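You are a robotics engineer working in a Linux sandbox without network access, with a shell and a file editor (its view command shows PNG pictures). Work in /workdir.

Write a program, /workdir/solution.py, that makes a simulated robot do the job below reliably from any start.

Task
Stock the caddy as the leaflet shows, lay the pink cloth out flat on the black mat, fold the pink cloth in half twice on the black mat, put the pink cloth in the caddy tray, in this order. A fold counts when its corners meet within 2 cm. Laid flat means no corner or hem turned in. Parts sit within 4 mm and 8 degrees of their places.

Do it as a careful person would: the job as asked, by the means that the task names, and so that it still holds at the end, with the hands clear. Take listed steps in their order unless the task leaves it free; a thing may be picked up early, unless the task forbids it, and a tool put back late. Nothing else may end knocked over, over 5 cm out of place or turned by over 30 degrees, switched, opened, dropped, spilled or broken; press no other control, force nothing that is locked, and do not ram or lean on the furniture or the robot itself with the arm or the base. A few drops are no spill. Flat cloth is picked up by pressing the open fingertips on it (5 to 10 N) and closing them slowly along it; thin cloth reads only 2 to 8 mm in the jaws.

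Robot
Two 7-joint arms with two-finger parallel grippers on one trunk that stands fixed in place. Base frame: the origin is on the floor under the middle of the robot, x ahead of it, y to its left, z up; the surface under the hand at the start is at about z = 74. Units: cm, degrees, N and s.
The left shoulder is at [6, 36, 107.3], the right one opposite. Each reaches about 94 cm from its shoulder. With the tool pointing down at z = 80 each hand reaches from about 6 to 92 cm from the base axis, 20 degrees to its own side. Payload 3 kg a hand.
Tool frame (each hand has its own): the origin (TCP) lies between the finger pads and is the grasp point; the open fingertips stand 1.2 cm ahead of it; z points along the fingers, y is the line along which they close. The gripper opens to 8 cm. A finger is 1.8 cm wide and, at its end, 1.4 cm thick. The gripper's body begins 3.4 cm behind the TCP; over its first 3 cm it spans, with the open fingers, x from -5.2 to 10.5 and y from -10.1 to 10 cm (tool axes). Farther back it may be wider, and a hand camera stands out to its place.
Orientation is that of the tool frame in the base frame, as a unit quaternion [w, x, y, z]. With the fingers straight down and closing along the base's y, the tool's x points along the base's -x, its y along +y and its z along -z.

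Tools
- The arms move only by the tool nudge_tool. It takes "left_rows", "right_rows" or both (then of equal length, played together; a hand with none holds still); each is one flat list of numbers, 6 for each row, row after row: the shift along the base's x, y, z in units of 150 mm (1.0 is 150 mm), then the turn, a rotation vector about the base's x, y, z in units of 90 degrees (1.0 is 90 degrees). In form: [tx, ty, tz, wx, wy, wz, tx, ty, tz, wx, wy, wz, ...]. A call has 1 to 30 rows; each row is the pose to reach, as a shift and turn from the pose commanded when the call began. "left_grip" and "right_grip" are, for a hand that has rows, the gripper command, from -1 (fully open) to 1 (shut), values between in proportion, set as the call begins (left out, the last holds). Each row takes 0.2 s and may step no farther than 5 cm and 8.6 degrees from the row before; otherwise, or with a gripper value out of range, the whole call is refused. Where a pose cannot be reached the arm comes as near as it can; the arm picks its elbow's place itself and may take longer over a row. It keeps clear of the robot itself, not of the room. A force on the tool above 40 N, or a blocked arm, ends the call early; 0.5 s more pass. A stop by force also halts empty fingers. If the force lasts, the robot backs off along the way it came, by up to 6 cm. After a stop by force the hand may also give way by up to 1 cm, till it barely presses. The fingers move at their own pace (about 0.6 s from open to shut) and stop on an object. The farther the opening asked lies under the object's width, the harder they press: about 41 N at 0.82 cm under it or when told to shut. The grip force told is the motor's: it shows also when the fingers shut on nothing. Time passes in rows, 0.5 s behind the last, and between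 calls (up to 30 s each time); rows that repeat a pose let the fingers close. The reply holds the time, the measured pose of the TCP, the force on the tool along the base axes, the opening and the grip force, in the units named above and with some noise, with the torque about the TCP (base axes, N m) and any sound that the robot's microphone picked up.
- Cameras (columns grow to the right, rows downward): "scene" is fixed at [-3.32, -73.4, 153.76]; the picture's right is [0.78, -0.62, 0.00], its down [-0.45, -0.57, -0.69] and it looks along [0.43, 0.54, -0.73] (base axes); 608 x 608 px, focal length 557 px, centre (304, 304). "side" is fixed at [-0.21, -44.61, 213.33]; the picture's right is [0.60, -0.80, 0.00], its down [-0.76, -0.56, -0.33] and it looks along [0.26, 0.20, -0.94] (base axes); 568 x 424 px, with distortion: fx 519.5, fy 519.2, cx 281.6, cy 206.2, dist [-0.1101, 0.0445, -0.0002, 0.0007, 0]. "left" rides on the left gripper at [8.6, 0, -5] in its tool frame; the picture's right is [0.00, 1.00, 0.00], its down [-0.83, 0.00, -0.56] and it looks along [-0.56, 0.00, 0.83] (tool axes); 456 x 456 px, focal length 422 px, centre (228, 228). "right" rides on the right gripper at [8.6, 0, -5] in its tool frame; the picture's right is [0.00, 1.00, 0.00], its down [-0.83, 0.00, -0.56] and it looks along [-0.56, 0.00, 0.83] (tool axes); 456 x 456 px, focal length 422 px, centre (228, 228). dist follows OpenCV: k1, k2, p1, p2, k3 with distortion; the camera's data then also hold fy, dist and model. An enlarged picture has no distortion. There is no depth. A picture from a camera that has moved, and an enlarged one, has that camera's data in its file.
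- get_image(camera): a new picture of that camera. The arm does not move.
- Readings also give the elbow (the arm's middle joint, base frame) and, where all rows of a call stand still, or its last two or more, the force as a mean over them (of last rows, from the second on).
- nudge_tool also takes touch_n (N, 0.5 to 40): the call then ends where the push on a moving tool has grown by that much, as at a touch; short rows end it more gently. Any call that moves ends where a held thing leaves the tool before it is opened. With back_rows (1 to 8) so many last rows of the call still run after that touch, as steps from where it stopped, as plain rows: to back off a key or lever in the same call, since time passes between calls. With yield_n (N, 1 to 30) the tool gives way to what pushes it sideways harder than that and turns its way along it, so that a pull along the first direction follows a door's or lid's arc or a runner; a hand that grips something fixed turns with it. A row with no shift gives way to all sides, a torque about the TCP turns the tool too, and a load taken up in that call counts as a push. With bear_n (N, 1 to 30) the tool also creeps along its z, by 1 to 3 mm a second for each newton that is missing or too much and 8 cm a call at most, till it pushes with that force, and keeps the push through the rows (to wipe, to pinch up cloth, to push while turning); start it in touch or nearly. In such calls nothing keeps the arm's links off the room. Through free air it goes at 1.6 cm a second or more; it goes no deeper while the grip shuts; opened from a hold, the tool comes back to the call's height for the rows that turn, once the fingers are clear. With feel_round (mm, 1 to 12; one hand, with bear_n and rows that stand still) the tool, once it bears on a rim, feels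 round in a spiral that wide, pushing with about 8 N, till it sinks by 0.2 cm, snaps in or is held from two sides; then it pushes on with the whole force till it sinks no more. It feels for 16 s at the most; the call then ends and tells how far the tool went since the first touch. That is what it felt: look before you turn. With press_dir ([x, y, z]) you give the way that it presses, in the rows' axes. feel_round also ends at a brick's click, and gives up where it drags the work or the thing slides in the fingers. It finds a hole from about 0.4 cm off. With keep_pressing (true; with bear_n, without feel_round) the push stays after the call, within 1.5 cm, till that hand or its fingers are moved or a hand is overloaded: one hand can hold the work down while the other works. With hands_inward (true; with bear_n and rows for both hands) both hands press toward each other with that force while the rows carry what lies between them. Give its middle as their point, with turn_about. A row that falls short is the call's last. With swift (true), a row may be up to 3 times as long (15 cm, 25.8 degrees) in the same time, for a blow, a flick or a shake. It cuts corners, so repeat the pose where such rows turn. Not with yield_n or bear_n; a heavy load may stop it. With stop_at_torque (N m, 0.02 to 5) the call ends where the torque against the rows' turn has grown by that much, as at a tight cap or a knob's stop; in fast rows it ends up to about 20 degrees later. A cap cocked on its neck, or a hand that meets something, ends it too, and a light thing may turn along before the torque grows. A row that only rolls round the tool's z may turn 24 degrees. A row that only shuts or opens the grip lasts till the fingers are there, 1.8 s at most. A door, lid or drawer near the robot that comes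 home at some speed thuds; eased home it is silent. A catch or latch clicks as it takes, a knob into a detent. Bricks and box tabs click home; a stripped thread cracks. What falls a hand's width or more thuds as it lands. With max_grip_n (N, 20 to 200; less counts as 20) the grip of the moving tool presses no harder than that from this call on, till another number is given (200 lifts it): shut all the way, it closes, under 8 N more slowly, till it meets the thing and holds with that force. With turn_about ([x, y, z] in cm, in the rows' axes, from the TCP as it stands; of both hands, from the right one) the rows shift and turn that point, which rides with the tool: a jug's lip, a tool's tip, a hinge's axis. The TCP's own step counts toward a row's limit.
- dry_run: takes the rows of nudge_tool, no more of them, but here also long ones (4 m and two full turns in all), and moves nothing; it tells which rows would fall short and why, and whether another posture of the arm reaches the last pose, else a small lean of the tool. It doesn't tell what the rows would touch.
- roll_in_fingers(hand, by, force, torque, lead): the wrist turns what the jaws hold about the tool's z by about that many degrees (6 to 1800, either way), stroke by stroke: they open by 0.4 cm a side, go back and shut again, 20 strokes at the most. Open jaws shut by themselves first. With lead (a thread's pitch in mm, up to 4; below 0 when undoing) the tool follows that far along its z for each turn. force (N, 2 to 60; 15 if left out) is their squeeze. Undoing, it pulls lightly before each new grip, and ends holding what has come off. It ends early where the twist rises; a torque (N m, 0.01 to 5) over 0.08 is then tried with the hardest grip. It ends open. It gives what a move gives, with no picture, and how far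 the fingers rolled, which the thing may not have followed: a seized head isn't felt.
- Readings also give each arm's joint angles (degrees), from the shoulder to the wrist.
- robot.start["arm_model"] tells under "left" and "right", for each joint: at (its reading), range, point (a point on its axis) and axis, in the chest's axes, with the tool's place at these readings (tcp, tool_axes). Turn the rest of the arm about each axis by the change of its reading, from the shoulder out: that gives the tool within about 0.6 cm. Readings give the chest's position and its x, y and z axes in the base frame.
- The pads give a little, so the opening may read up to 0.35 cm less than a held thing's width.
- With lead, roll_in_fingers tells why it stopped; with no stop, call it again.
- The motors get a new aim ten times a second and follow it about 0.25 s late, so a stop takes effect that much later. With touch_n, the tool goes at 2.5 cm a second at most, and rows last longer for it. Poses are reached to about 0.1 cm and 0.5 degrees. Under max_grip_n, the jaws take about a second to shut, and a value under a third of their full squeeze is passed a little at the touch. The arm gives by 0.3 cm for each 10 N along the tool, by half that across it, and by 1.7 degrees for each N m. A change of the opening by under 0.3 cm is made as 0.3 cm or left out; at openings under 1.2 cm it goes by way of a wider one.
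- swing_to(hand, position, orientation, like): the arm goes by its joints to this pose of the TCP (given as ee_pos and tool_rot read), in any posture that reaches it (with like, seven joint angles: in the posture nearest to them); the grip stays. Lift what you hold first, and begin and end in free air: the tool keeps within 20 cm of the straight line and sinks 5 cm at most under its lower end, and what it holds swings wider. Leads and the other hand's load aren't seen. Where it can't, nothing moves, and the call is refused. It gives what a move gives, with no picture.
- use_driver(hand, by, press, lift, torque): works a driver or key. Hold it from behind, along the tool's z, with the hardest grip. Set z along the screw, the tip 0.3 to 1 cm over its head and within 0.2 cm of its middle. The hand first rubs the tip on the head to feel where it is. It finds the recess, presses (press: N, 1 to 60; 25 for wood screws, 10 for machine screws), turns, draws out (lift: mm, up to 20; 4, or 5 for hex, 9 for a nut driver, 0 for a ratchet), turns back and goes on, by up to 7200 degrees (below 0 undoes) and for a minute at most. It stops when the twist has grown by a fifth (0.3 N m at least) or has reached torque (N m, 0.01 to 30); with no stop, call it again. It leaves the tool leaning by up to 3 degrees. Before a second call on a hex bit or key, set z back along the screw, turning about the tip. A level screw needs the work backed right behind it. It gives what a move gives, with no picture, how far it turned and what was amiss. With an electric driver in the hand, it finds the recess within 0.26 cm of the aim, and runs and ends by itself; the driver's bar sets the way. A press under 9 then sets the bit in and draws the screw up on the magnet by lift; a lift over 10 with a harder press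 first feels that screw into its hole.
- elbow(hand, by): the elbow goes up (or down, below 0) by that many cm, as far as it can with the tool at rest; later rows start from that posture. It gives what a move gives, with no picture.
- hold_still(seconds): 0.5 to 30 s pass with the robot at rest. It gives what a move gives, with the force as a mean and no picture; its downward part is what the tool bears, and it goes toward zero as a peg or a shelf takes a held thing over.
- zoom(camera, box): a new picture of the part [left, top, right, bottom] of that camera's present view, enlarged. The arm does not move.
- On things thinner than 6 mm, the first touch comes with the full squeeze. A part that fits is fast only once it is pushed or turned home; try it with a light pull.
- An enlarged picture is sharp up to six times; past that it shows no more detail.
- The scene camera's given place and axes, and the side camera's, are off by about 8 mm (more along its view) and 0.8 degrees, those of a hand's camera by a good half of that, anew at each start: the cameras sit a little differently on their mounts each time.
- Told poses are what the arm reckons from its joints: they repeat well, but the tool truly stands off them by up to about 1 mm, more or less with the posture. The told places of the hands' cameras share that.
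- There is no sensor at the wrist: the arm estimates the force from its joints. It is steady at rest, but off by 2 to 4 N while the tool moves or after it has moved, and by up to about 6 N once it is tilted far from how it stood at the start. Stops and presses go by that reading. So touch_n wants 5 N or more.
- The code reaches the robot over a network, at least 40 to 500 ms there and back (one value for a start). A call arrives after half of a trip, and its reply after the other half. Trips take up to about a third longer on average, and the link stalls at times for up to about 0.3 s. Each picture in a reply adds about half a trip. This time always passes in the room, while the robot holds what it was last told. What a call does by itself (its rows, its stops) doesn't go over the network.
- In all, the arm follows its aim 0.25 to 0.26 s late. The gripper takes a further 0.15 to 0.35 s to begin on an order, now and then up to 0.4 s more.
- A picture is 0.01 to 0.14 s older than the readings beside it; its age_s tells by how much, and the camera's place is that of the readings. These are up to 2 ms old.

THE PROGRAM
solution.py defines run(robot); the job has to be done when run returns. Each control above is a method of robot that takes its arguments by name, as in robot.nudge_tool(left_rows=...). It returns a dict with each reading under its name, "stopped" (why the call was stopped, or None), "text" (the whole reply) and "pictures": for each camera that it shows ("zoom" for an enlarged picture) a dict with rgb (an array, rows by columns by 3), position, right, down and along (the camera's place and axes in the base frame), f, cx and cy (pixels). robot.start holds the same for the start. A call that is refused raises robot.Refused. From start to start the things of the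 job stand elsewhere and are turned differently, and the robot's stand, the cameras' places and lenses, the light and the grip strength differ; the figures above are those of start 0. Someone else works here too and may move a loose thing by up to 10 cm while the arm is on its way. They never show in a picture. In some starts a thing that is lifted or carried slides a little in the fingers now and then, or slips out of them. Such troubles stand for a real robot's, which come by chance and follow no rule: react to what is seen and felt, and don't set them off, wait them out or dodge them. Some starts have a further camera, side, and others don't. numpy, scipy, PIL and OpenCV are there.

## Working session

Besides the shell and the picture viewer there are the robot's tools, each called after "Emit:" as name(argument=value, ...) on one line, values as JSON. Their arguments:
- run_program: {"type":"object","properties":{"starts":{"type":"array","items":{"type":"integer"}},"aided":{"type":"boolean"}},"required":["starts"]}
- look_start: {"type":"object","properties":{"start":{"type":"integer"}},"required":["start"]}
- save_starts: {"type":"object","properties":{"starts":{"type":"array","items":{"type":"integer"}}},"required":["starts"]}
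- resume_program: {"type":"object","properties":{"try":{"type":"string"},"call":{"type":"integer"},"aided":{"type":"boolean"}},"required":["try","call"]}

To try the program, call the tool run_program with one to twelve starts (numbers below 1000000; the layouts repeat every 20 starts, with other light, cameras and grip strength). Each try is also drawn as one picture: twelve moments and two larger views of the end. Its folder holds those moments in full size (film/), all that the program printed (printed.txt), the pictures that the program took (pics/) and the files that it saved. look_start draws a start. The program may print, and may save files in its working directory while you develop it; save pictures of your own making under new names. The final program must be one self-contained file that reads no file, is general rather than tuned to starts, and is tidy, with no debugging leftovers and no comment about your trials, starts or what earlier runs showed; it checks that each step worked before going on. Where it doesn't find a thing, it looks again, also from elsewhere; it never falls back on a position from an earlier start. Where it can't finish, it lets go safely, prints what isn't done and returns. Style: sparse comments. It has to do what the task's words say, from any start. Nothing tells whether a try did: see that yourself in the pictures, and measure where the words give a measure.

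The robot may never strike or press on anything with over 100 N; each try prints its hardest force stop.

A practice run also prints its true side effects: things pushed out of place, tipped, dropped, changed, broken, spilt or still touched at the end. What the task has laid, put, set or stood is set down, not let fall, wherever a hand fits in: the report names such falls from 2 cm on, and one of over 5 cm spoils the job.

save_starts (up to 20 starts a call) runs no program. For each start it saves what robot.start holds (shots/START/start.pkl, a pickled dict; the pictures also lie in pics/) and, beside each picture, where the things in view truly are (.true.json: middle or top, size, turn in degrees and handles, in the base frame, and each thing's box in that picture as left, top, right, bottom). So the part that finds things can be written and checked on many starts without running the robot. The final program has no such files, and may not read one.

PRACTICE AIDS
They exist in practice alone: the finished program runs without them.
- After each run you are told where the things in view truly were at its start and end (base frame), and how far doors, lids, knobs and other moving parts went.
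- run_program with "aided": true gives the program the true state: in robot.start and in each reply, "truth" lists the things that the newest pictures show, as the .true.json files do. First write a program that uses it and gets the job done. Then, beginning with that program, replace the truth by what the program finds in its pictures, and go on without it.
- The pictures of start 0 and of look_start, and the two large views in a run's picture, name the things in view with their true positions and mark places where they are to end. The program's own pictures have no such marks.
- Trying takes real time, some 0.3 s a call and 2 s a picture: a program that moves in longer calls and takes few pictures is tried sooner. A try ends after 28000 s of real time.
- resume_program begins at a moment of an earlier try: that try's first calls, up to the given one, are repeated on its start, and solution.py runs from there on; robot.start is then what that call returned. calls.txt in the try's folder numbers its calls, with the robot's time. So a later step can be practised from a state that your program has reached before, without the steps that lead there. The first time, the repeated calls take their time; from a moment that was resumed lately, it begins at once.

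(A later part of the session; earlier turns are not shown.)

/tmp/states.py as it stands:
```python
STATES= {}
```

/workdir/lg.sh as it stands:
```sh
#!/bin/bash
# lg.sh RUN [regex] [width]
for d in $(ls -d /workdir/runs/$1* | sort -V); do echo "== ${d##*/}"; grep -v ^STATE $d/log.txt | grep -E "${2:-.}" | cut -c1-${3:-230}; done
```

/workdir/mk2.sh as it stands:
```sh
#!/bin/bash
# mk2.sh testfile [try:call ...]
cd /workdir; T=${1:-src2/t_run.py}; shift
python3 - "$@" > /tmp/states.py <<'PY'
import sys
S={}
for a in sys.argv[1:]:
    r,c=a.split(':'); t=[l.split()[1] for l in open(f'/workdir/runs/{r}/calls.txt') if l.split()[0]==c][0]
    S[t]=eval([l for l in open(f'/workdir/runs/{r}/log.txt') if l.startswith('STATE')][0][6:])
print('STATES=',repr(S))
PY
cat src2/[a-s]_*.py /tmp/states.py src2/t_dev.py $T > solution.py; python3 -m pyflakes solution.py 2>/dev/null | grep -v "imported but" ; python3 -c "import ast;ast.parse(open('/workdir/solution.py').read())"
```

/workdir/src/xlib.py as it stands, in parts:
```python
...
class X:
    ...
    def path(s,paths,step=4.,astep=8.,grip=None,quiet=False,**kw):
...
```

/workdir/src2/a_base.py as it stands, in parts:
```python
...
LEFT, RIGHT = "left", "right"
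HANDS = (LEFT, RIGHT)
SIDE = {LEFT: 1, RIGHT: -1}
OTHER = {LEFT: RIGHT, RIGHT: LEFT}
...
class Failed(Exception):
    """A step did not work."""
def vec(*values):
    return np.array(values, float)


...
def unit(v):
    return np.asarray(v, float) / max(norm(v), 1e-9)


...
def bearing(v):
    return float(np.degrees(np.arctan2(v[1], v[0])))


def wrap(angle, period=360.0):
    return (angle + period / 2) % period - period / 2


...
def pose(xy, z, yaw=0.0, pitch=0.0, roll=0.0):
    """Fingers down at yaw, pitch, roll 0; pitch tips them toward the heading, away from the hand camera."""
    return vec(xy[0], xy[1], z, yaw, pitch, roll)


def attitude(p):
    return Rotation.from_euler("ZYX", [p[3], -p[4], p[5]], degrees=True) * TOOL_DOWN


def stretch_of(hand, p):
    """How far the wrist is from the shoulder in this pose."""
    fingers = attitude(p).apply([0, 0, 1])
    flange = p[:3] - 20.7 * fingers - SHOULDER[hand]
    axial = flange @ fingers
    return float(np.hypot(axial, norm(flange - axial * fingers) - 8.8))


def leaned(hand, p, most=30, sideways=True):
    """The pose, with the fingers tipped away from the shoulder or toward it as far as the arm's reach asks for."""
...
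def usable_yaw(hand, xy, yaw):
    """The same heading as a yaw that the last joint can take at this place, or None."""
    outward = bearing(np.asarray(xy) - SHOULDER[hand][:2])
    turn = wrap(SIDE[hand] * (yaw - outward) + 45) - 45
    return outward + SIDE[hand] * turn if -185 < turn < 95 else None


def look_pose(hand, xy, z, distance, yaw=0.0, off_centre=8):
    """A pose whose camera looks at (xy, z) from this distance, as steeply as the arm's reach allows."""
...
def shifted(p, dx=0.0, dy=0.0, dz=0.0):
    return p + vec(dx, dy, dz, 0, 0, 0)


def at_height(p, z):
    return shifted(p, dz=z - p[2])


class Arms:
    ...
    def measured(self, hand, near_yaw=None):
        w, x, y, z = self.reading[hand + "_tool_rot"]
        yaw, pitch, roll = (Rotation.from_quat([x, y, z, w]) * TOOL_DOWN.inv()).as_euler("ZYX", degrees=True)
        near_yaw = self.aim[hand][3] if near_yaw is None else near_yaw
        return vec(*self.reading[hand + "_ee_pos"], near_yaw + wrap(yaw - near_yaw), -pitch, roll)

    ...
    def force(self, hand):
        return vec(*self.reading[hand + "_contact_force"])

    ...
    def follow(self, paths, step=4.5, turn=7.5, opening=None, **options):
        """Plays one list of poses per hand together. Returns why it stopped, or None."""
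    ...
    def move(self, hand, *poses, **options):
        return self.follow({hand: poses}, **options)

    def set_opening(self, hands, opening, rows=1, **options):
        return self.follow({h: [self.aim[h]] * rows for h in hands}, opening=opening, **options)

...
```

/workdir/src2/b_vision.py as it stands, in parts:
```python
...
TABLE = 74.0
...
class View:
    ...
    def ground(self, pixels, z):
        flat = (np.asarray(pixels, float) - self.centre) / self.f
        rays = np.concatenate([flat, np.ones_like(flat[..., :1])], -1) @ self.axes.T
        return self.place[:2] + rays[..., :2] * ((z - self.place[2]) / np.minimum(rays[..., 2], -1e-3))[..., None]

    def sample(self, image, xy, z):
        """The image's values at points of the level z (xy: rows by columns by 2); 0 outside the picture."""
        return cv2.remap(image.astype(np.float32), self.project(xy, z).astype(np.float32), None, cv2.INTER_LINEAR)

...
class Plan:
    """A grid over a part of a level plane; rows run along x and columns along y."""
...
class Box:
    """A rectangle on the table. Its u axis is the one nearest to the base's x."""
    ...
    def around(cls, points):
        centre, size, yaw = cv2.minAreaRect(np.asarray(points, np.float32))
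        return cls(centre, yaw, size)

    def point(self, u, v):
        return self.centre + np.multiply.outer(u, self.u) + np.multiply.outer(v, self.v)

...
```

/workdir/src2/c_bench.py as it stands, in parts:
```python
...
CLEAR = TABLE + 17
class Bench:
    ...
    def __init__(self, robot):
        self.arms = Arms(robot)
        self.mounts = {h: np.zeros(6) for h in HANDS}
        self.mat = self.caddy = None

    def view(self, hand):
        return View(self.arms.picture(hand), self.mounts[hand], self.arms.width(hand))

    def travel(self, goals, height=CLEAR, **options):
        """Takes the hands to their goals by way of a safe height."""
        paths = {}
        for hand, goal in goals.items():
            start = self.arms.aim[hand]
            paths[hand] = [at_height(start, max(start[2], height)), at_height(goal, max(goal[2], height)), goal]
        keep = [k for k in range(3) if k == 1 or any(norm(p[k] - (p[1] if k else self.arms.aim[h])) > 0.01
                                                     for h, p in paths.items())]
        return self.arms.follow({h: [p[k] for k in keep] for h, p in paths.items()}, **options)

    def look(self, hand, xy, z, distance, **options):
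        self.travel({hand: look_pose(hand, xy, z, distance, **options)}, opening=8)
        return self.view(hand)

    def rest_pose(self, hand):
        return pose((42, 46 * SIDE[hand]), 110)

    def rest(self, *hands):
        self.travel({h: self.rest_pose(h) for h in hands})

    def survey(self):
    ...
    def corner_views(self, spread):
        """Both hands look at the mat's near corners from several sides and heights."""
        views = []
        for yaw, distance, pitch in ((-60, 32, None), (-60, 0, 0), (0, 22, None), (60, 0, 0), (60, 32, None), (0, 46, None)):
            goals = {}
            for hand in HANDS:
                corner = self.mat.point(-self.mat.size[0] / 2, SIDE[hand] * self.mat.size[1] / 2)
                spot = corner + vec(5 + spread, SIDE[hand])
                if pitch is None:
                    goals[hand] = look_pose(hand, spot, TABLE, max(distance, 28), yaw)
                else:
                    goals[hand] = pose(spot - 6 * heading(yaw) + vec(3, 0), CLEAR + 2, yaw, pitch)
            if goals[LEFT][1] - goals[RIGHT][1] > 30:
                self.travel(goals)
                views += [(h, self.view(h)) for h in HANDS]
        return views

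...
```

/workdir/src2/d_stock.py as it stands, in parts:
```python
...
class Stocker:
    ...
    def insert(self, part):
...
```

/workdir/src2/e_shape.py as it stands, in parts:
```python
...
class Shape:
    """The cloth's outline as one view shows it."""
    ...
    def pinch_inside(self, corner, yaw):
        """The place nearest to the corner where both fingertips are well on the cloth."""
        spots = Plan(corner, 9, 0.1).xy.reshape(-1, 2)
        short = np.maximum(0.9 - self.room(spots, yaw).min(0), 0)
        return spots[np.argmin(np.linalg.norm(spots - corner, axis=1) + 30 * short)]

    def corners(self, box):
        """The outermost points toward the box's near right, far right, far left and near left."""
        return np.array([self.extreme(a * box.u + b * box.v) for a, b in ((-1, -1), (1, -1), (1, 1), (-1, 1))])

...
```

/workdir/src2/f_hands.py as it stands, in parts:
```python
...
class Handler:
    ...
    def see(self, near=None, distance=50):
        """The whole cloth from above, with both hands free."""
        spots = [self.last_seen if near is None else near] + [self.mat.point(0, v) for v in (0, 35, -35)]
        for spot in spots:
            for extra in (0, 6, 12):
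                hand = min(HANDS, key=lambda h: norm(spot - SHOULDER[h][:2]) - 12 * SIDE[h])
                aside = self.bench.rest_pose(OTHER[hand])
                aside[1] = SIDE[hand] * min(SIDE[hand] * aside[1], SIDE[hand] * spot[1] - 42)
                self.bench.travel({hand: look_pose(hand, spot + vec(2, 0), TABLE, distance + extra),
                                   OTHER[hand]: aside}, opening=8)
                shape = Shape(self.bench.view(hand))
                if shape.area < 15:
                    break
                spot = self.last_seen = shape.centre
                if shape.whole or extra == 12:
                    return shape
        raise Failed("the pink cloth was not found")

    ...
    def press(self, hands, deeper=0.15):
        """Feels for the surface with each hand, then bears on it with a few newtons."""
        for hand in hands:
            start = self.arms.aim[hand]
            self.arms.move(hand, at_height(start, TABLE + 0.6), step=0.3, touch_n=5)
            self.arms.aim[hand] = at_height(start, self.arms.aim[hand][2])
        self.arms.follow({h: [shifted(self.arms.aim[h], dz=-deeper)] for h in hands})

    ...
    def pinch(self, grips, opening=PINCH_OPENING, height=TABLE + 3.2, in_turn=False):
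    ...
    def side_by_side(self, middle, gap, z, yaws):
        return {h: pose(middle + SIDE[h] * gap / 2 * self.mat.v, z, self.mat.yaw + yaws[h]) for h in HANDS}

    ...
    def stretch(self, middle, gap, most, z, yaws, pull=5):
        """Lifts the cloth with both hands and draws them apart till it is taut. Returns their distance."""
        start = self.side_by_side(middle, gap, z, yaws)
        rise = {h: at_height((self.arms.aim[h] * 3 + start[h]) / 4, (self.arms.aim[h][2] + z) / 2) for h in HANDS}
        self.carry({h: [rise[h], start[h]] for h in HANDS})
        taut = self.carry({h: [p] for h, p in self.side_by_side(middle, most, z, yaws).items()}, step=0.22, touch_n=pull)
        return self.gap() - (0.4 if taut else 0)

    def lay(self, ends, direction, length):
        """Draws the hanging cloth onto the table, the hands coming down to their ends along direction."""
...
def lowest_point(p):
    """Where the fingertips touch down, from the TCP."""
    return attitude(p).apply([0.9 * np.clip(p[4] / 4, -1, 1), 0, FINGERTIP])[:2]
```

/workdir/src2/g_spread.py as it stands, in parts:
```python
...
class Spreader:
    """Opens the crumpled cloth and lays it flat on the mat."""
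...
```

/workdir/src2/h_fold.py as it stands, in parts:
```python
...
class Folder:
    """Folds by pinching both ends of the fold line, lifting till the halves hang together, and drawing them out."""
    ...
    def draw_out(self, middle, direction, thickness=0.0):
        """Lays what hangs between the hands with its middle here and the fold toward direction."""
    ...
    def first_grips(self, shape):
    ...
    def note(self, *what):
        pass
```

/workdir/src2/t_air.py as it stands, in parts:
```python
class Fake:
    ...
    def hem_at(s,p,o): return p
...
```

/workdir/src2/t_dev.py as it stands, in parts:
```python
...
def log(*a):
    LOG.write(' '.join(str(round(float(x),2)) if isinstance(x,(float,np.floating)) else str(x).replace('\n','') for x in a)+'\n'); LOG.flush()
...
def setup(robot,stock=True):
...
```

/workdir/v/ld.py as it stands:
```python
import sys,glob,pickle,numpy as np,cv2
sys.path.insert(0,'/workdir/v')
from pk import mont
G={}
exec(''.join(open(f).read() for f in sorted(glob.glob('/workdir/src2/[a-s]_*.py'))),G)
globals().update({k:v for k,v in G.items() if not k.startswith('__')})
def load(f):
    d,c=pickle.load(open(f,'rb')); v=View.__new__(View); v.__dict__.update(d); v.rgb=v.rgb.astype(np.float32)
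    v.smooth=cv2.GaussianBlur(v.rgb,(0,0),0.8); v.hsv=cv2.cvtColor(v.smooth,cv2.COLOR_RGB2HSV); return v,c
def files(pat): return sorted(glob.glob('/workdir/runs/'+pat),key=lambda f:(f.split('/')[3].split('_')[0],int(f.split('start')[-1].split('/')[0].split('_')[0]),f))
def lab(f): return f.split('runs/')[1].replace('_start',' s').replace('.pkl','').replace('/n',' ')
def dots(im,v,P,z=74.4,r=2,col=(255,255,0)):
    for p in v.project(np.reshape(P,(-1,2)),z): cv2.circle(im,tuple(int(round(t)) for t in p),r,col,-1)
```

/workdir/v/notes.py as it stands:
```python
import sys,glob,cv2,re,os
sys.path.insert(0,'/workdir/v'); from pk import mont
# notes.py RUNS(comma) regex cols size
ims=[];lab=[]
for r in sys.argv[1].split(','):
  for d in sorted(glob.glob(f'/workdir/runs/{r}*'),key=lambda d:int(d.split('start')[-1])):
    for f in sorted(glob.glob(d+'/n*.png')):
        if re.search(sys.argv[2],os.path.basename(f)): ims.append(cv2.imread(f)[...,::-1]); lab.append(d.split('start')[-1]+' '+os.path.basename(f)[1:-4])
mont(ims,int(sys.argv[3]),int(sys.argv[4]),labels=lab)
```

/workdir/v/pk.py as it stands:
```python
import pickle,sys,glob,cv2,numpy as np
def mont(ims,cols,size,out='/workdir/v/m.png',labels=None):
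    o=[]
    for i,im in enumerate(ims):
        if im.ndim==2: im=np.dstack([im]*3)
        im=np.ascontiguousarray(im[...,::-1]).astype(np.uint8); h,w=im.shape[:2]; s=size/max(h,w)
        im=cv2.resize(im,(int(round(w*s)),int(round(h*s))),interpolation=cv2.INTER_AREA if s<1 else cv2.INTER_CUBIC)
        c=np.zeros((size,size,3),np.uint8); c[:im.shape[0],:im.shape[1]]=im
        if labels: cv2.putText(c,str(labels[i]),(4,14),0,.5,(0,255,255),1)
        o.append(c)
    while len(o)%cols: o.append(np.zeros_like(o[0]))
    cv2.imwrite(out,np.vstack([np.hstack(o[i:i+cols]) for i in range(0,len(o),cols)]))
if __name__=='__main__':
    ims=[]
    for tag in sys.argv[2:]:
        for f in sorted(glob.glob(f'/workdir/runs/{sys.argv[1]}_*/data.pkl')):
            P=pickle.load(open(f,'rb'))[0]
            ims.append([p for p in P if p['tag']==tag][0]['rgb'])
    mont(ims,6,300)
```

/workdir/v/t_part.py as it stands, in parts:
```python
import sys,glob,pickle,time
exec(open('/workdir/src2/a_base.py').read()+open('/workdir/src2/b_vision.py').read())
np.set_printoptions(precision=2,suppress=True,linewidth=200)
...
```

View /workdir/v/m.png

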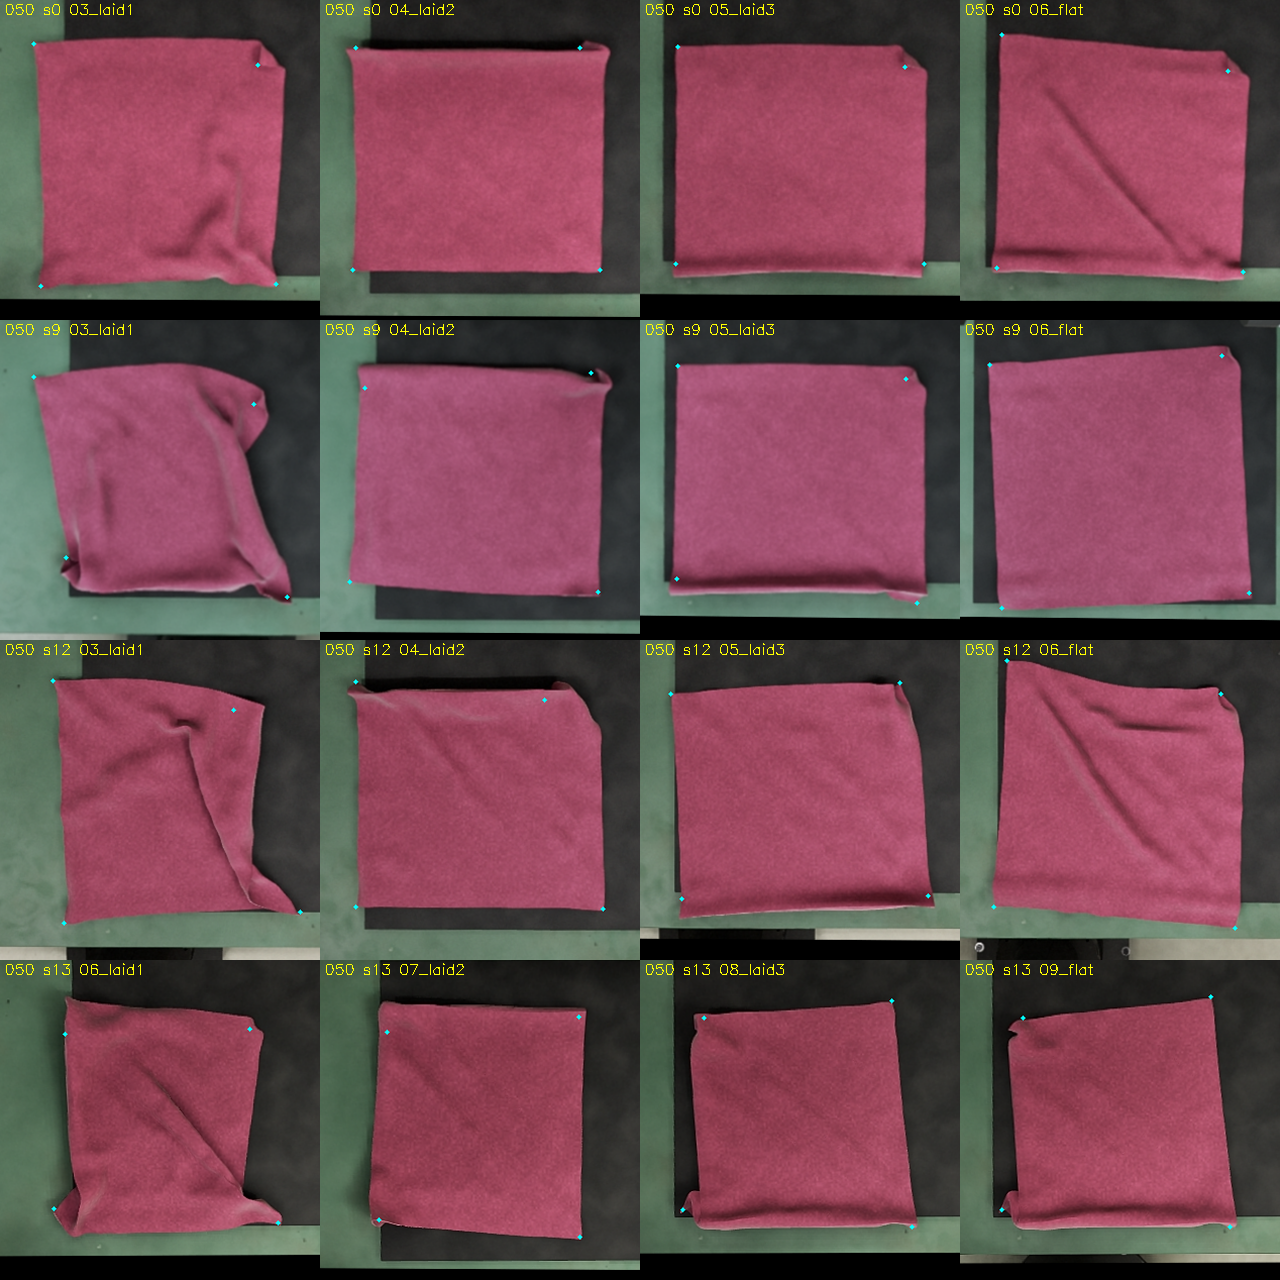

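```bash
cd /workdir
python3 - <<'E'
import re
p='src2/c_bench.py'; s=open(p).read()
s=s.replace('''        return self.arms.follow({h: [p[k] for k in keep] for h, p in paths.items()}, **options)

    def look(self, hand, xy, z, distance, **options):
        self.travel({hand: look_pose(hand, xy, z, distance, **options)}, opening=8)
        return self.view(hand)
''','''        stopped = self.arms.follow({h: [p[k] for k in keep] for h, p in paths.items()}, **options)
        if stopped and exact:
            raise Failed(f"the hand did not get to its place: {stopped}")

    def look(self, hand, xy, z, distance, **options):
        self.travel({hand: look_pose(hand, xy, z, distance, **options)}, exact=False, opening=8)
        return self.view(hand)
''')
s=s.replace('def travel(self, goals, height=CLEAR, **options):','def travel(self, goals, height=CLEAR, exact=True, **options):')
s=s.replace('''        self.travel({h: self.rest_pose(h) for h in hands})
''','''        """Takes the hands out of the way, and back to their usual posture if the elbow has wandered."""
        self.travel({h: self.rest_pose(h) for h in hands}, exact=False, opening=8)
        for hand in hands:
            joints = vec(*self.arms.reading[hand + "_joint angles"])
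            if np.abs(joints - self.postures.setdefault(hand, joints)).max() > 45:
                self.arms.swing(hand, self.rest_pose(hand), self.postures[hand])
''')
s=s.replace('''        self.mat = self.caddy = None
''','''        self.postures = {}
        self.mat = self.caddy = None
''')
s=s.replace("                self.travel(goals)\n","                self.travel(goals, exact=False)\n")
open(p,'w').write(s)
p='src2/a_base.py'; s=open(p).read()
s=s.replace('''    def set_opening(self''','''    def swing(self, hand, p, joints):
        x, y, z, w = attitude(p).as_quat()
        try:
            self.reading = self.robot.swing_to(hand=hand, position=p[:3].tolist(), orientation=[w, x, y, z],
                                               like=joints.tolist())
            self.aim[hand] = self.measured(hand, p[3])
        except self.robot.Refused as refusal:
            print(f"the {hand} arm keeps its posture: {refusal}")

    def set_opening(self''')
open(p,'w').write(s)
p='src2/f_hands.py'; s=open(p).read()
s=s.replace("OTHER[hand]: aside}, opening=8)","OTHER[hand]: aside}, exact=False, opening=8)")
open(p,'w').write(s)
E
grep -n "joint angles" -r runs/050_start0/calls.txt | head -2; head -c 1500 runs/050_start0/calls.txt; grep -h "reach" runs/050_start*/log.txt | cut -c1-330 | head -12; cat runs/050_start0/printed.txt | head; python3 -c "
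import pickle;s=pickle.load(open('/workdir/shots/0/start.pkl','rb'));print(s['arm_model']['left']); print(s['arm_model']['right']['range'])"
```

```text
1 2.3 s nudge_tool
2 2.5 s get_image
3 2.9 s get_image
4 6.3 s nudge_tool
5 6.5 s get_image
6 6.9 s get_image
7 9.1 s nudge_tool
8 9.3 s get_image
9 9.7 s get_image
10 12.6 s nudge_tool
11 12.8 s get_image
12 13.2 s get_image
13 16.2 s nudge_tool
14 16.4 s get_image
15 16.8 s get_image
16 18.6 s nudge_tool
17 18.9 s get_image
18 19.2 s get_image
19 21.8 s nudge_tool
20 22.1 s get_image
21 22.5 s get_image
22 28.7 s nudge_tool
23 31.2 s nudge_tool
24 31.4 s get_image
25 34.6 s nudge_tool
26 34.9 s get_image
27 37.5 s nudge_tool
28 37.7 s get_image
29 39.1 s nudge_tool
30 43.1 s nudge_tool
31 48.0 s nudge_tool
32 48.9 s nudge_tool
33 51.2 s nudge_tool
34 52.2 s nudge_tool
35 58.3 s nudge_tool
36 60.8 s nudge_tool
37 66.0 s nudge_tool
38 68.7 s nudge_tool
39 71.2 s nudge_tool
40 71.4 s get_image
41 75.5 s nudge_tool
42 78.3 s nudge_tool
43 79.2 s nudge_tool
44 82.1 s nudge_tool
45 83.1 s nudge_tool
46 85.8 s nudge_tool
47 88.9 s nudge_tool
48 90.2 s nudge_tool
49 95.1 s nudge_tool
50 96.8 s nudge_tool
51 97.9 s nudge_tool
52 101.6 s nudge_tool
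53 101.8 s get_image
54 104.6 s nudge_tool
55 107.3 s nudge_tool
56 108.3 s nudge_tool
57 111.2 s nudge_tool
58 112.1 s nudge_tool
59 115.4 s nudge_tool
60 118.3 s nudge_tool
61 120.5 s nudge_tool
62 125.6 s nudge_tool
63 126.6 s nudge_tool
64 128.3 s nudge_tool
65 129.4 s nudge_tool
66 132.7 s nudge_tool
67 132.9 s get_image
68 134.3 s nudge_tool
69 134.6 s get_image
70 139.2 s nudge_tool
71 141.7 s nudge_tool
72 143.9 s nudge_tool
73 144   ! reach 239.8 {'left': ([31.0, -6.0, 77.0, -2.0, 15.0, 0.0], [38.0, -6.0, 103.0, -1.0, 0.0, 0.0], 39, [33.6, -0.9, 19.1, 126.6, 0.1, 54.2, 51.7]), 'right': ([56.0, -7.0, 77.0, -2.0, 0.0, 0.0], [51.0, -22.0, 98.0, -1.0, -0.0, 0.0], 50, [75.0, -10.9, -57.3, 140.1, -12.0, 46.5, 27.9])}
   ! reach 311.8 {'left': ([39.0, -13.0, 85.0, 50.0, 0.0, 0.0], [39.0, -13.0, 79.0, 50.0, 0.0, -0.0], 50, [80.3, 36.5, -23.2, 117.2, 26.1, 31.0, 88.9]), 'right': ([59.0, -13.0, 85.0, 50.0, -0.0, 0.0], [59.0, -13.0, 81.0, 50.0, -0.0, -0.0], 49, [-26.3, 46.6, 50.7, 115.7, -53.3, 44.8, 7.9])}
   ! reach 253.5 {'left': ([38.0, -6.0, 77.0, 2.0, 15.0, 0.0], [44.0, -6.0, 104.0, 1.0, 0.0, 0.0], 43, [28.9, 5.4, 19.4, 116.9, -2.4, 58.0, 50.4]), 'right': ([62.0, -5.0, 77.0, 2.0, 0.0, 0.0], [53.0, -23.0, 99.0, 1.0, 0.0, 0.0], 55, [109.5, -67.3, -79.7, 130.0, -66.2, 82.9, 59.1])}
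   ! reach 109.6 {'left': ([50.0, 0.0, 78.0, -1.0, 0.0, 0.0], [49.0, 3.0, 94.0, -1.0, -14.0, 0.0], 48, [30.4, 13.7, 5.1, 118.8, 8.0, 59.6, 30.0])}
   ! reach 111.3 {'left': ([49.0, 3.0, 75.0, -1.0, -14.0, 0.0], [49.0, 3.0, 93.0, -1.0, -14.0, 0.0], 51, [30.4, 14.5, 5.1, 119.1, 8.0, 58.4, 29.9])}
   ! reach 119.2 {'left': ([49.0, 3.0, 75.0, -1.0, -14.0, 0.0], [49.0, 3.0, 93.0, -1.0, -14.0, 0.0], 51, [30.3, 14.6, 5.2, 119.1, 8.0, 58.4, 30.0])}
   ! reach 127.3 {'left': ([49.0, 3.0, 75.0, -1.0, -14.0, 0.0], [49.0, 3.0, 93.0, -1.0, -14.0, 0.0], 51, [30.2, 14.6, 5.3, 119.1, 8.0, 58.5, 30.0])}
   ! reach 323.7 {'left': ([48.0, 4.0, 93.0, -0.0, 15.0, 0.0], [47.0, -3.0, 89.0, 4.0, 14.0, -0.0], 40, [38.2, 15.5, 6.0, 130.1, -27.4, 27.1, 71.9]), 'right': ([75.0, 4.0, 93.0, -0.0, 3.0, 2.0], [73.0, -2.0, 88.0, 5.0, 1.0, 1.0], 69, [163.8, -87.1, -91.6, 71.7, -87.4, 88.3, 50.0])}
FAILED out of reach
   ! reach 138.5 {'left': ([70.0, 31.0, 77.0, -107.0, 0.0, 0.0], [70.0, 31.0, 93.0, -101.0, -1.0, -0.0], 56, [-42.5, 39.1, 55.1, 104.2, -39.4, 57.8, -71.5]), 'right': ([68.0, 23.0, 77.0, 73.0, 0.0, 0.0], [66.0, 18.0, 92.0, 68.0, -0.0, 0.0], 77, [38.0, 70.0, 14.1, 28.9, -13.4, 82.1, -23.1])}
   ! reach 164.1 {'right': ([66.0, 18.0, 75.0, 68.0, -0.0, 0.0], [65.0, 18.0, 78.0, 68.0, -0.0, -0.0], 73, [42.0, 79.9, 0.3, 31.2, -0.5, 69.1, -25.7])}
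   ! reach 424.1 {'left': ([38.0, -10.0, 77.0, -2.0, 15.0, 0.0], [44.0, -10.0, 104.0, -1.0, 1.0, -0.0], 45, [49.1, 8.7, 2.0, 112.5, -1.6, 57.8, 50.4]), 'right': ([63.0, -11.0, 77.0, -2.0, 0.0, 0.0], [54.0, -28.0, 99.0, -1.0, -0.0, 0.0], 55, [103.4, -66.1, -79.8, 130.1, -65.3, 82.1, 55.1])}
{'at': [28.04, 19.49, 6.01, 95.4, -2.21, 65.23, 34.67], 'range': [[-164.0, 164.0], [-99.0, 99.0], [-164.0, 164.0], [6.0, 174.0], [-164.0, 164.0], [-33.0, 179.0], [-209.0, 119.0]], 'point': [[6.0, 36.0, 0.0], [6.0, 36.0, 0.0], [15.31, 31.04, 29.79], [21.73, 26.65, 27.05], [53.44, 5.13, 18.44], [53.44, 5.13, 18.44], [60.68, 0.13, 7.74]], 'axis': [[0.0, 0.0, -1.0], [0.47, 0.8826, 0.0], [-0.2945, 0.1569, -0.9427], [0.5546, 0.8314, -0.0349], [-0.7471, 0.5159, 0.4191], [0.5683, 0.8228, 0.0001], [0.0001, -0.0002, 1.0]], 'slides': [False, False, False, False, False, False, False], 'tcp': [60.68, 0.13, -2.26], 'tool_axes': [[-1.0, -0.0007, 0.0001], [-0.0007, 1.0, 0.0002], [-0.0001, 0.0002, -1.0]]}
[[-164.0, 164.0], [-99.0, 99.0], [-164.0, 164.0], [6.0, 174.0], [-164.0, 164.0], [-33.0, 179.0], [-209.0, 119.0]]
```

```bash
cd /workdir && cat > src2/t_x.py <<'E'
def pick_hand(xy,yaws):
    best=None
    for h in HANDS:
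        for y in yaws:
            y2=usable_yaw(h,xy,y)
            if y2 is None: continue
            c=abs(stretch_of(h,pose(xy,TABLE+2,y2))-50)+abs(y2)/30
            if best is None or c<best[0]: best=(c,h,y2)
    return best[1:]
def slide1(R,B,H,sh,out,target,mode):
    A=B.arms; box=Box.around(sh.outline)
    n=max((box.u,box.v,-box.u,-box.v),key=lambda d:d@out)
    c=sh.corners(B.mat); order=np.argsort(-(c@out))[:2]; a,b=c[order]
    mid=(a+b)/2; t=vec(-n[1],n[0])
    p=[sh.hem_at(mid+s*4.7*t,n) for s in (-1,1)]
    start=(p[0]+p[1])/2-1.2*n
    end=target+(15-1.2)*out
    turn=wrap(bearing(out)-bearing(n))
    yaws=[bearing(n)] if abs(out@B.mat.v)>.5 else [wrap(bearing(n),180)]
    hand,yaw=pick_hand(end,yaws)
    B.rest(OTHER[hand])
    g=leaned(hand,pose(end,TABLE+1.7,yaw),most=20,sideways=False); pitch=g[4]
    p0=pose(start,TABLE+3,yaw,pitch); p0=shifted(p0,*-lowest_point(p0))
    B.travel({hand:p0},opening=8)
    H.press([hand],mode if mode<1 else 0.1)
    p1=pose(end,A.aim[hand][2],yaw+turn,pitch); p1=shifted(p1,*-lowest_point(p1))
    log('  slide',hand,mode,A.aim[hand],p1,'F',A.force(hand),'z',A.measured(hand)[2])
    for k in range(5):
        if mode<1: st=A.move(hand,shifted(p1,dz=0.03*k),step=0.6)
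        else: st=A.move(hand,at_height(p1,A.aim[hand][2]),step=0.6,bear_n=mode)
        log('     ',st and st[:40],'F',A.force(hand),'z',A.measured(hand)[2])
        if not st: break
    A.move(hand,shifted(A.aim[hand],dz=4))
def sweep(R,B,H,corner,out,hover=0.08):
    A=B.arms
    hand,yaw=pick_hand(corner,[wrap(bearing(out),180)])
    B.rest(OTHER[hand])
    g=leaned(hand,pose(corner,TABLE+1.7,yaw),most=20,sideways=False)
    p0=pose(corner-9*out,TABLE+3,yaw,g[4])
    B.travel({hand:p0},opening=0)
    A.move(hand,at_height(p0,TABLE+0.6),step=0.3,touch_n=5)
    z=A.aim[hand][2]; log('  sweep',hand,A.aim[hand],A.force(hand))
    A.move(hand,at_height(p0,z+0.5),at_height(p0,z+hover))
    log('     ',A.measured(hand)[2],A.force(hand))
    st=A.move(hand,pose(corner+1.0*out,z+hover,yaw,g[4]),step=0.6)
    log('     ',st,A.measured(hand)[2],A.force(hand))
    A.move(hand,shifted(A.aim[hand],dz=4))
def run(robot):
    try:
        R,B,H=setup(robot,False)
        S=Spreader(H); S.note=R.note; F=Folder(H,S.home); F.note=R.note
        u,v=B.mat.u,B.mat.v
        def see(tag,d=44):
            sh=H.see(S.home,d); R.note(tag,sh,sh.corners(B.mat),Box.around(sh.outline).size); return sh
        sh=see('laid3')
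        for y in (-16,16):
            R.note('stereo',Shape(B.look(LEFT,sh.centre+vec(0,0),TABLE,44) if False else (B.travel({LEFT:pose(sh.centre+vec(0,y),112,0,-26,-np.degrees(np.arctan2(y,43)))},exact=False) or B.view(LEFT))))
        box=Box.around(sh.outline)
        sweep(R,B,H,box.point(box.size[0]/2,-box.size[1]/2),unit(box.u-box.v)); sh=see('swept')
        slide1(R,B,H,sh,u,S.home,0.2); sh=see('far.2')
        slide1(R,B,H,sh,v,S.home+6*v,4); sh=see('left4')
        slide1(R,B,H,sh,-v,S.home,0.16); sh=see('right.16')
        B.rest(LEFT,RIGHT)
        g=F.first_grips(sh); H.pinch({h:shifted(p,*0.45*v) for h,p in g.items()}); F.draw_out(S.home,-v); sh=see('fold1',36)
        for d,yaw in ((20,0),(16,-90)):
            R.note('hem',B.look(LEFT,S.home+7.5*v,TABLE,d,yaw=yaw))
    except Failed as e: print('FAILED',e); log('FAILED',e)
E
./mk2.sh src2/t_x.py 050_start0:105
```

```text
(no output)
```

Emit:
resume_program(try="050_start0", call=105, aided=true)

```text
start 0: the program ran to its end; ended at 379 s after 89 calls; force stops 5, the hardest at 40 N; side effects: none; picture: runs/051_start0/film.png
truly, at the start (base frame, cm): spray bottle middle [41.8, -59.6, 79.7], turned 163.0 degrees; glue stick middle [34.1, -53.5, 78.6], turned 84.0 degrees; oil dropper middle [36.2, -37.7, 78.4], turned -85.0 degrees; tube of nozzle needles middle [34.7, -31.7, 78.3], turned -90.0 degrees; pink cloth middle [56.8, 28.4, 76.0], its own corners [[45.3, 24.0, 74.1], [56.9, 26.7, 74.1], [64.9, 39.3, 74.1], [56.2, 21.8, 74.1]], 25% lying open; black mat top [48.2, -8.0, 74.3], turned -90.0 degrees; caddy tray top [49.7, -44.5, 74.7], turned -90.0 degrees; leaflet middle [81.2, -15.0, 87.3], turned -97.0 degrees; cleaning caddy middle [49.7, -41.8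, 75.6], turned -90.0 degrees
truly, at the end (base frame, cm): spray bottle middle [41.8, -59.6, 79.7], turned 163.0 degrees; glue stick middle [34.1, -53.5, 78.6], turned 84.0 degrees; oil dropper middle [36.2, -37.7, 78.4], turned -85.0 degrees; tube of nozzle needles middle [34.7, -31.7, 78.3], turned -90.0 degrees; pink cloth middle [49.4, -6.2, 74.7], its own corners [[34.2, 0.3, 74.4], [34.8, 0.6, 74.4], [64.3, 0.3, 75.6], [61.5, -2.8, 74.4]], 49% lying open; black mat top [48.2, -8.0, 74.3], turned -90.0 degrees; caddy tray top [49.7, -44.5, 74.7], turned -90.0 degrees; leaflet middle [81.2, -15.0, 87.3], turned -97.0 degrees; cleaning caddy middle [49.7, -41.8, 75.6], turned -90.0 degrees
```

```bash
cd /workdir && cat > v/rect.py <<'E'
import sys,re; sys.path.insert(0,'/workdir/v')
from ld import *
# rect.py RUNS regex cols size [half]
half=float(sys.argv[5]) if len(sys.argv)>5 else 19
ims=[];L=[]
for r in sys.argv[1].split(','):
  for f in files(f'{r}*/n*.pkl' if '_' not in r else f'{r}/n*.pkl'):
    if not re.search(sys.argv[2],f.split('/')[-1]): continue
    v,c=load(f); sh=Shape(v); size=int(sys.argv[4])
    P=Plan(sh.centre if sh.area>=15 else v.ground(v.centre,74.4),half,2*half/size)
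    im=np.dstack([v.sample(v.rgb[...,k],P.xy,74.4) for k in range(3)])[::-1,::-1]
    im=np.ascontiguousarray(im.clip(0,255).astype(np.uint8))
    for q in (c['own_corners'] if c else []):
        i=(len(im)-1-(np.array(q[:2])-P.origin)/P.cell); cv2.circle(im,(int(i[1]),int(i[0])),2,(0,255,255),-1)
    ims.append(im); L.append(lab(f)[4:])
mont(ims,int(sys.argv[3]),int(sys.argv[4]),labels=L)
E
./lg.sh 051 . 250; python3 v/notes.py 051 . 4 330
```

```text
== 051_start0
[6] 220 laid3 area 0.899 [[ 28.6 -20.7] [ 54.  -20.3] [ 55.8   8.4] [ 28.6   8.6]] [27.9 30.3] | ([[29.9, -21.1, 74.1], [29.9, 8.4, 74.1], [55.7, 8.2, 74.5], [53.3, -18.8, 75.8]], 0.92, 75.8)
   ! reach 222.0 {'left': ([42.0, -22.0, 112.0, 0.0, -26.0, 20.0], [44.0, -16.0, 116.0, 0.0, -25.0, 13.0], 77, [45.6, 51.0, 14.2, 26.5, 2.3, 127.7, 55.4])}
[8] 222 stereo area 0.897 | ([[29.9, -21.1, 74.1], [29.9, 8.4, 74.1], [55.7, 8.2, 74.5], [53.3, -18.8, 75.8]], 0.92, 75.8)
[10] 225 stereo area 0.899 | ([[29.9, -21.1, 74.1], [29.9, 8.4, 74.1], [55.7, 8.2, 74.5], [53.3, -18.8, 75.8]], 0.92, 75.8)
  sweep right [ 49.8 -15.2  75.6 -45.2   0.    0.3] [0.1 0.9 1.1]
      75.75 [ 1.3  0.7 -0.7]
      None 75.71 [ 0.4  0.5 -0.1]
[22] 249 swept area 0.908 [[ 28.6 -20.7] [ 55.7 -21.2] [ 55.8   8.4] [ 28.6   8.7]] [27.7 30.5] | ([[29.9, -21.1, 74.1], [29.9, 8.4, 74.1], [55.7, 8.2, 74.6], [55.4, -20.9, 76.0]], 0.93, 76.0)
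  slide right 0.2 [55.  -6.4 75.5  0.   0.   0. ] [62.9 -6.2 75.5 -0.1  0.   0. ] F [-1.1  0.2  3. ] z 75.66
      None F [-0.4  0.6 -1.1] z 75.48
[34] 273 far.2 area 0.915 [[ 28.6 -20.6] [ 56.1 -21.2] [ 56.2   8.4] [ 28.8   8.8]] [28.3 30.3] | ([[29.9, -21.1, 74.1], [30.0, 8.4, 74.1], [56.0, 8.3, 74.5], [55.7, -20.9, 76.0]], 0.93, 76.0)
  slide right 4 [42.5  7.3 75.6 89.5  0.   0. ] [49.1 13.6 75.6 89.9  0.   0. ] F [ 1.5 -0.3  2. ] z 75.64
   ! 286.0 stopped in row 5 (right hand): the force on the tool passed its limit at 40
      stopped in row 5 (right hand): the force F [0.4 2.1 1.4] z 75.66
   ! 288.6 stopped in row 10 (right hand): the force on the tool passed its limit at 4
      stopped in row 10 (right hand): the forc F [ 1.1  0.8 -2. ] z 75.19
   ! 289.9 stopped in row 4 (right hand): the force on the tool passed its limit at 40
      stopped in row 4 (right hand): the force F [-1.3  0.1  1. ] z 75.19
   ! 291.7 stopped in row 4 (right hand): the force on the tool passed its limit at 40
      stopped in row 4 (right hand): the force F [-1.9 -1.1  0.8] z 75.16
      None F [-2.3 -5.   9.7] z 75.18
[50] 302 left4 area 0.926 [[ 28.7 -20.6] [ 56.1 -21.2] [ 56.5   8.3] [ 28.9   8.9]] [28.1 30.6] | ([[30.0, -21.0, 74.1], [30.1, 8.5, 74.1], [56.3, 8.3, 74.4], [55.7, -20.8, 76.0]], 0.94, 76.0)
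  slide left 0.16 [ 42.4 -20.1  75.5 -90.6   0.    0. ] [ 49.  -20.   75.5 -90.1   0.    0. ] F [-0.6  0.6  2.2] z 75.68
      None F [-4.2 -2.4  3.4] z 75.66
[62] 322 right.16 area 0.896 [[ 32.5 -23.4] [ 59.9 -19.7] [ 56.5   8.8] [ 28.3   4.9]] [28.9 30.6] | ([[32.6, -23.5, 74.4], [28.0, 4.8, 74.1], [56.5, 8.7, 74.4], [59.7, -19.1, 76.0]], 0.91, 76.5)
   pinch {'left': ([32.4, -8.4, 76.6, 7.2, 15.0, 0.0], 0.22), 'right': ([55.8, -5.5, 76.4, 7.2, 0.0, 0.0], 0.22)}
   ! reach 360.1 {'left': ([55.0, -6.0, 101.0, 0.0, -34.0, 0.0], [40.0, -12.0, 92.0, -0.0, 9.0, 0.0], 68, [23.7, 18.9, 33.2, 122.1, -27.9, 40.0, 76.1]), 'right': ([42.0, -48.0, 110.0, 0.0, 0.0, 0.0], [57.0, -20.0, 95.0, 0.0, 0.0, 0.0], 37, [-1.9, 7.6
   ! reach 365.1 {'left': ([56.0, -6.0, 108.0, 0.0, -22.0, 0.0], [40.0, -12.0, 92.0, -0.0, 9.0, 0.0], 67, [23.6, 18.7, 33.2, 122.1, -27.7, 40.1, 75.8]), 'right': ([42.0, -48.0, 110.0, 0.0, 0.0, 0.0], [55.0, -23.0, 97.0, -0.0, 0.0, 0.0], 37, [-4.0, 1.
[85] 370 fold1 area 0.471 [[ 35.4 -14. ] [ 63.2 -13.5] [ 64.7   0.6] [ 35.5   0.9]] [29.5 15.5] | ([[34.2, 0.3, 74.4], [34.8, 0.6, 74.4], [64.3, 0.3, 75.6], [61.5, -2.8, 74.4]], 0.49, 76.3)
[87] 374 hem | ([[34.2, 0.3, 74.4], [34.8, 0.6, 74.4], [64.3, 0.3, 75.6], [61.5, -2.8, 74.4]], 0.49, 76.3)
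[89] 378 hem | ([[34.2, 0.3, 74.4], [34.8, 0.6, 74.4], [64.3, 0.3, 75.6], [61.5, -2.8, 74.4]], 0.49, 76.3)
```

View /workdir/v/m.png

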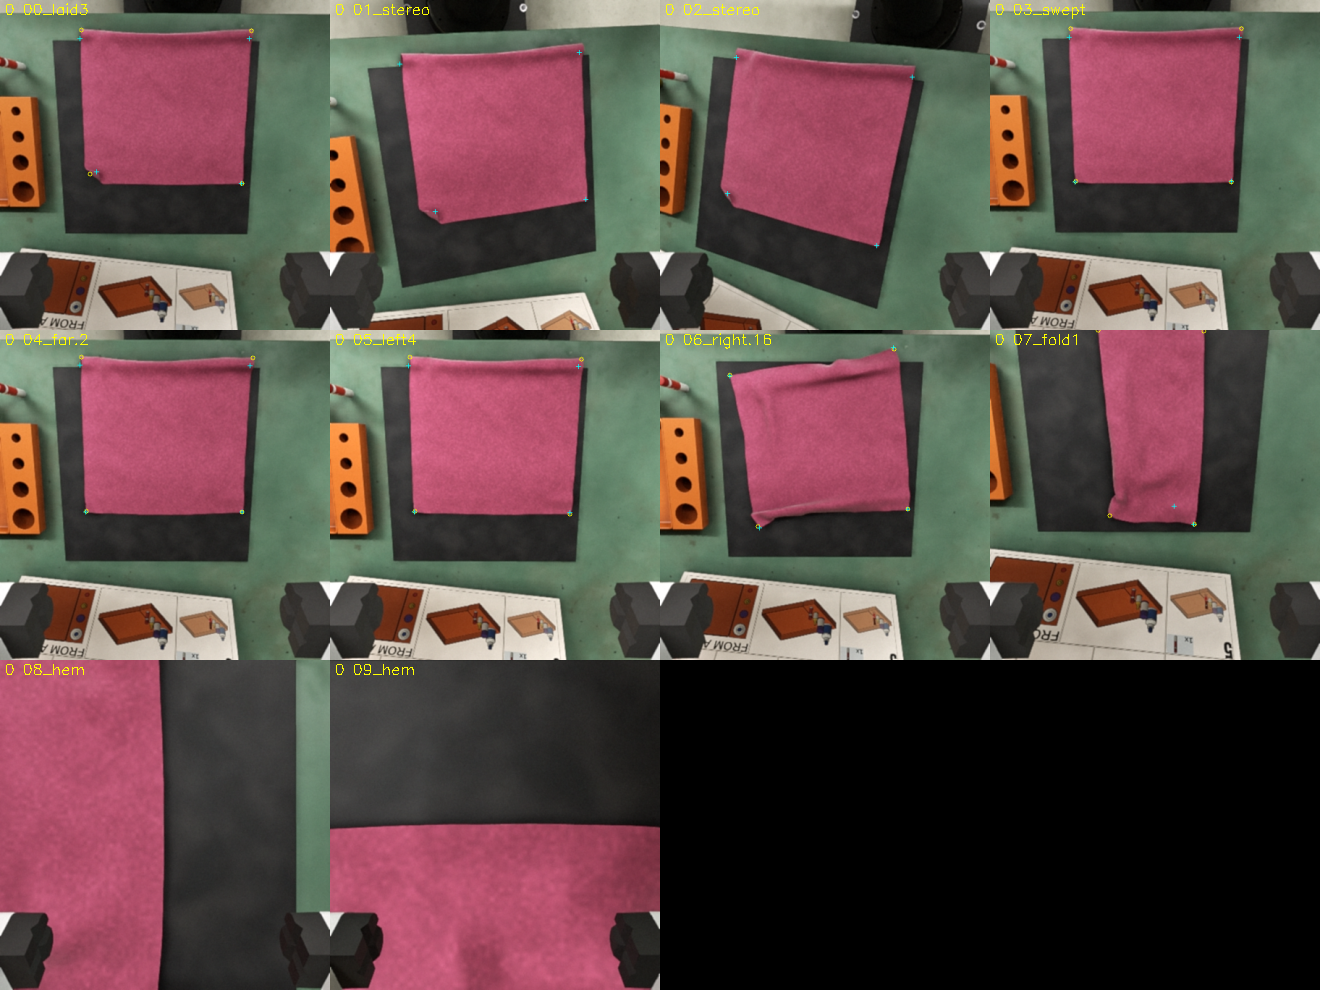

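```bash
cd /workdir
python3 - <<'E'
p='src2/f_hands.py'; s=open(p).read()
s=s.replace('''        spots = [self.last_seen if near is None else near] + [self.mat.point(0, v) for v in (0, 35, -35)]
''','''        if self.arms.aim[LEFT][1] - self.arms.aim[RIGHT][1] < 12:
            self.bench.rest(*HANDS)
        spots = [self.last_seen if near is None else near] + [self.mat.point(0, v) for v in (0, 35, -35)]
''')
open(p,'w').write(s)
E
cat > src2/t_x.py <<'E'
def relay(R,B,H,S,shape,end,d,back,mode,deeper=0.15):
    A=B.arms; mat=B.mat
    corners = shape.corners(mat)
    corners = dict(zip((RIGHT, LEFT), corners[[1, 2] if d @ mat.u > 0 else [0, 3]]))
    turn = np.clip(wrap(bearing(corners[LEFT] - corners[RIGHT]) - 90), -25, 25)
    H.pinch({h: pose(shape.pinch_inside(corners[h], turn - 90 * SIDE[h]), 0, turn - 90 * SIDE[h]) for h in HANDS})
    yaws = {LEFT: -90, RIGHT: 90}
    gap = H.stretch(end - 16 * d, min(H.gap(), 26) - 1, 28, TABLE + 33, yaws)
    ends=H.side_by_side(end, gap, 0, yaws)
    H.lay(ends, d, 28)
    def go(s,z=None,**k):
        goals={h:[at_height(shifted(ends[h],*s*d),A.aim[h][2] if z is None else z)] for h in HANDS}
        for i in range(4):
            st=A.follow(goals,step=0.6,**k)
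            if not st: break
            goals={h:[shifted(g[0],dz=0.03)] for h,g in goals.items()}
    go(-back,TABLE+2.0)
    H.press(HANDS,deeper); log('  down',[A.aim[h][2] for h in HANDS],[A.force(h) for h in HANDS])
    H.holding.clear()
    if mode==0:
        go(-back,opening=4.5); go(4.5)
    elif mode==1:
        s=-back
        for o in (1.5,2.5,3.5,4.5):
            s+=0.55; go(s,opening=o)
        go(4.5)
    elif mode==2:
        go(1.0); go(1.0,opening=4.5); go(4.5)
    log('  end',[A.measured(h)[2] for h in HANDS],[A.force(h) for h in HANDS])
    A.follow({h:[shifted(A.aim[h],dz=8)] for h in HANDS})
def run(robot):
    try:
        R,B,H=setup(robot,False)
        S=Spreader(H); S.note=R.note; F=Folder(H,S.home); F.note=R.note
        u,v=B.mat.u,B.mat.v; A=B.arms
        def see(tag,d=44):
            sh=H.see(S.home,d); R.note(tag,sh,Box.around(sh.outline).size); return sh
        sh=see('start')
        for back,mode,d in ((1.5,0,u),(1.5,1,-u),(2.5,2,u),(2.5,1,-u)):
            relay(R,B,H,S,sh,B.mat.point(0,1.8)+10*d,d,back,mode); sh=see(f'b{back}m{mode}')
    except Failed as e: print('FAILED',e); log('FAILED',e)
E
cp runs/050_start0/log.txt /tmp/l0; ./mk2.sh src2/t_x.py 051_start0:$(awk '$2>=249{print $1; exit}' runs/051_start0/calls.txt); sed -n '124,130p' runs/051_start0/calls.txt; head -3 runs/051_start0/calls.txt; cut -c1-30 /tmp/states.py
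```

```text
124 246.9 s nudge_tool
125 247.1 s get_image
126 248.7 s nudge_tool
127 248.9 s get_image
128 253.5 s nudge_tool
129 257.2 s nudge_tool
130 259.2 s nudge_tool
1 2.3 s nudge_tool
2 2.5 s get_image
3 2.9 s get_image
STATES= {'253.5': {'mat': ([48
```

```bash
cd /workdir && ./mk2.sh src2/t_x.py 051_start0:127; cut -c1-30 /tmp/states.py
```

```text
STATES= {'248.9': {'mat': ([48
```

Emit:
resume_program(try="051_start0", call=127, aided=true)

```text
start 0: the program ran to its end; ended at 455 s after 107 calls; force stops 1, the hardest at 40 N; side effects: none; picture: runs/052_start0/film.png
truly, at the start (base frame, cm): spray bottle middle [41.8, -59.6, 79.7], turned 163.0 degrees; glue stick middle [34.1, -53.5, 78.6], turned 84.0 degrees; oil dropper middle [36.2, -37.7, 78.4], turned -85.0 degrees; tube of nozzle needles middle [34.7, -31.7, 78.3], turned -90.0 degrees; pink cloth middle [56.8, 28.4, 76.0], its own corners [[45.3, 24.0, 74.1], [56.9, 26.7, 74.1], [64.9, 39.3, 74.1], [56.2, 21.8, 74.1]], 25% lying open; black mat top [48.2, -8.0, 74.3], turned -90.0 degrees; caddy tray top [49.7, -44.5, 74.7], turned -90.0 degrees; leaflet middle [81.2, -15.0, 87.3], turned -97.0 degrees; cleaning caddy middle [49.7, -41.8, 75.6], turned -90.0 degrees
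truly, at the end (base frame, cm): spray bottle middle [41.8, -59.6, 79.7], turned 163.0 degrees; glue stick middle [34.1, -53.5, 78.6], turned 84.0 degrees; oil dropper middle [36.2, -37.7, 78.4], turned -85.0 degrees; tube of nozzle needles middle [34.7, -31.7, 78.3], turned -90.0 degrees; pink cloth middle [46.0, -6.1, 74.5], its own corners [[36.0, -21.0, 74.4], [35.8, 8.2, 74.4], [59.9, 9.2, 74.6], [58.8, -19.2, 75.1]], 89% lying open; black mat top [48.2, -8.0, 74.3], turned -90.0 degrees; caddy tray top [49.7, -44.5, 74.7], turned -90.0 degrees; cleaning caddy middle [49.7, -41.8, 75.6], turned -90.0 degrees; leaflet middle [81.2, -15.0, 87.3], turned -97.0 degrees
```

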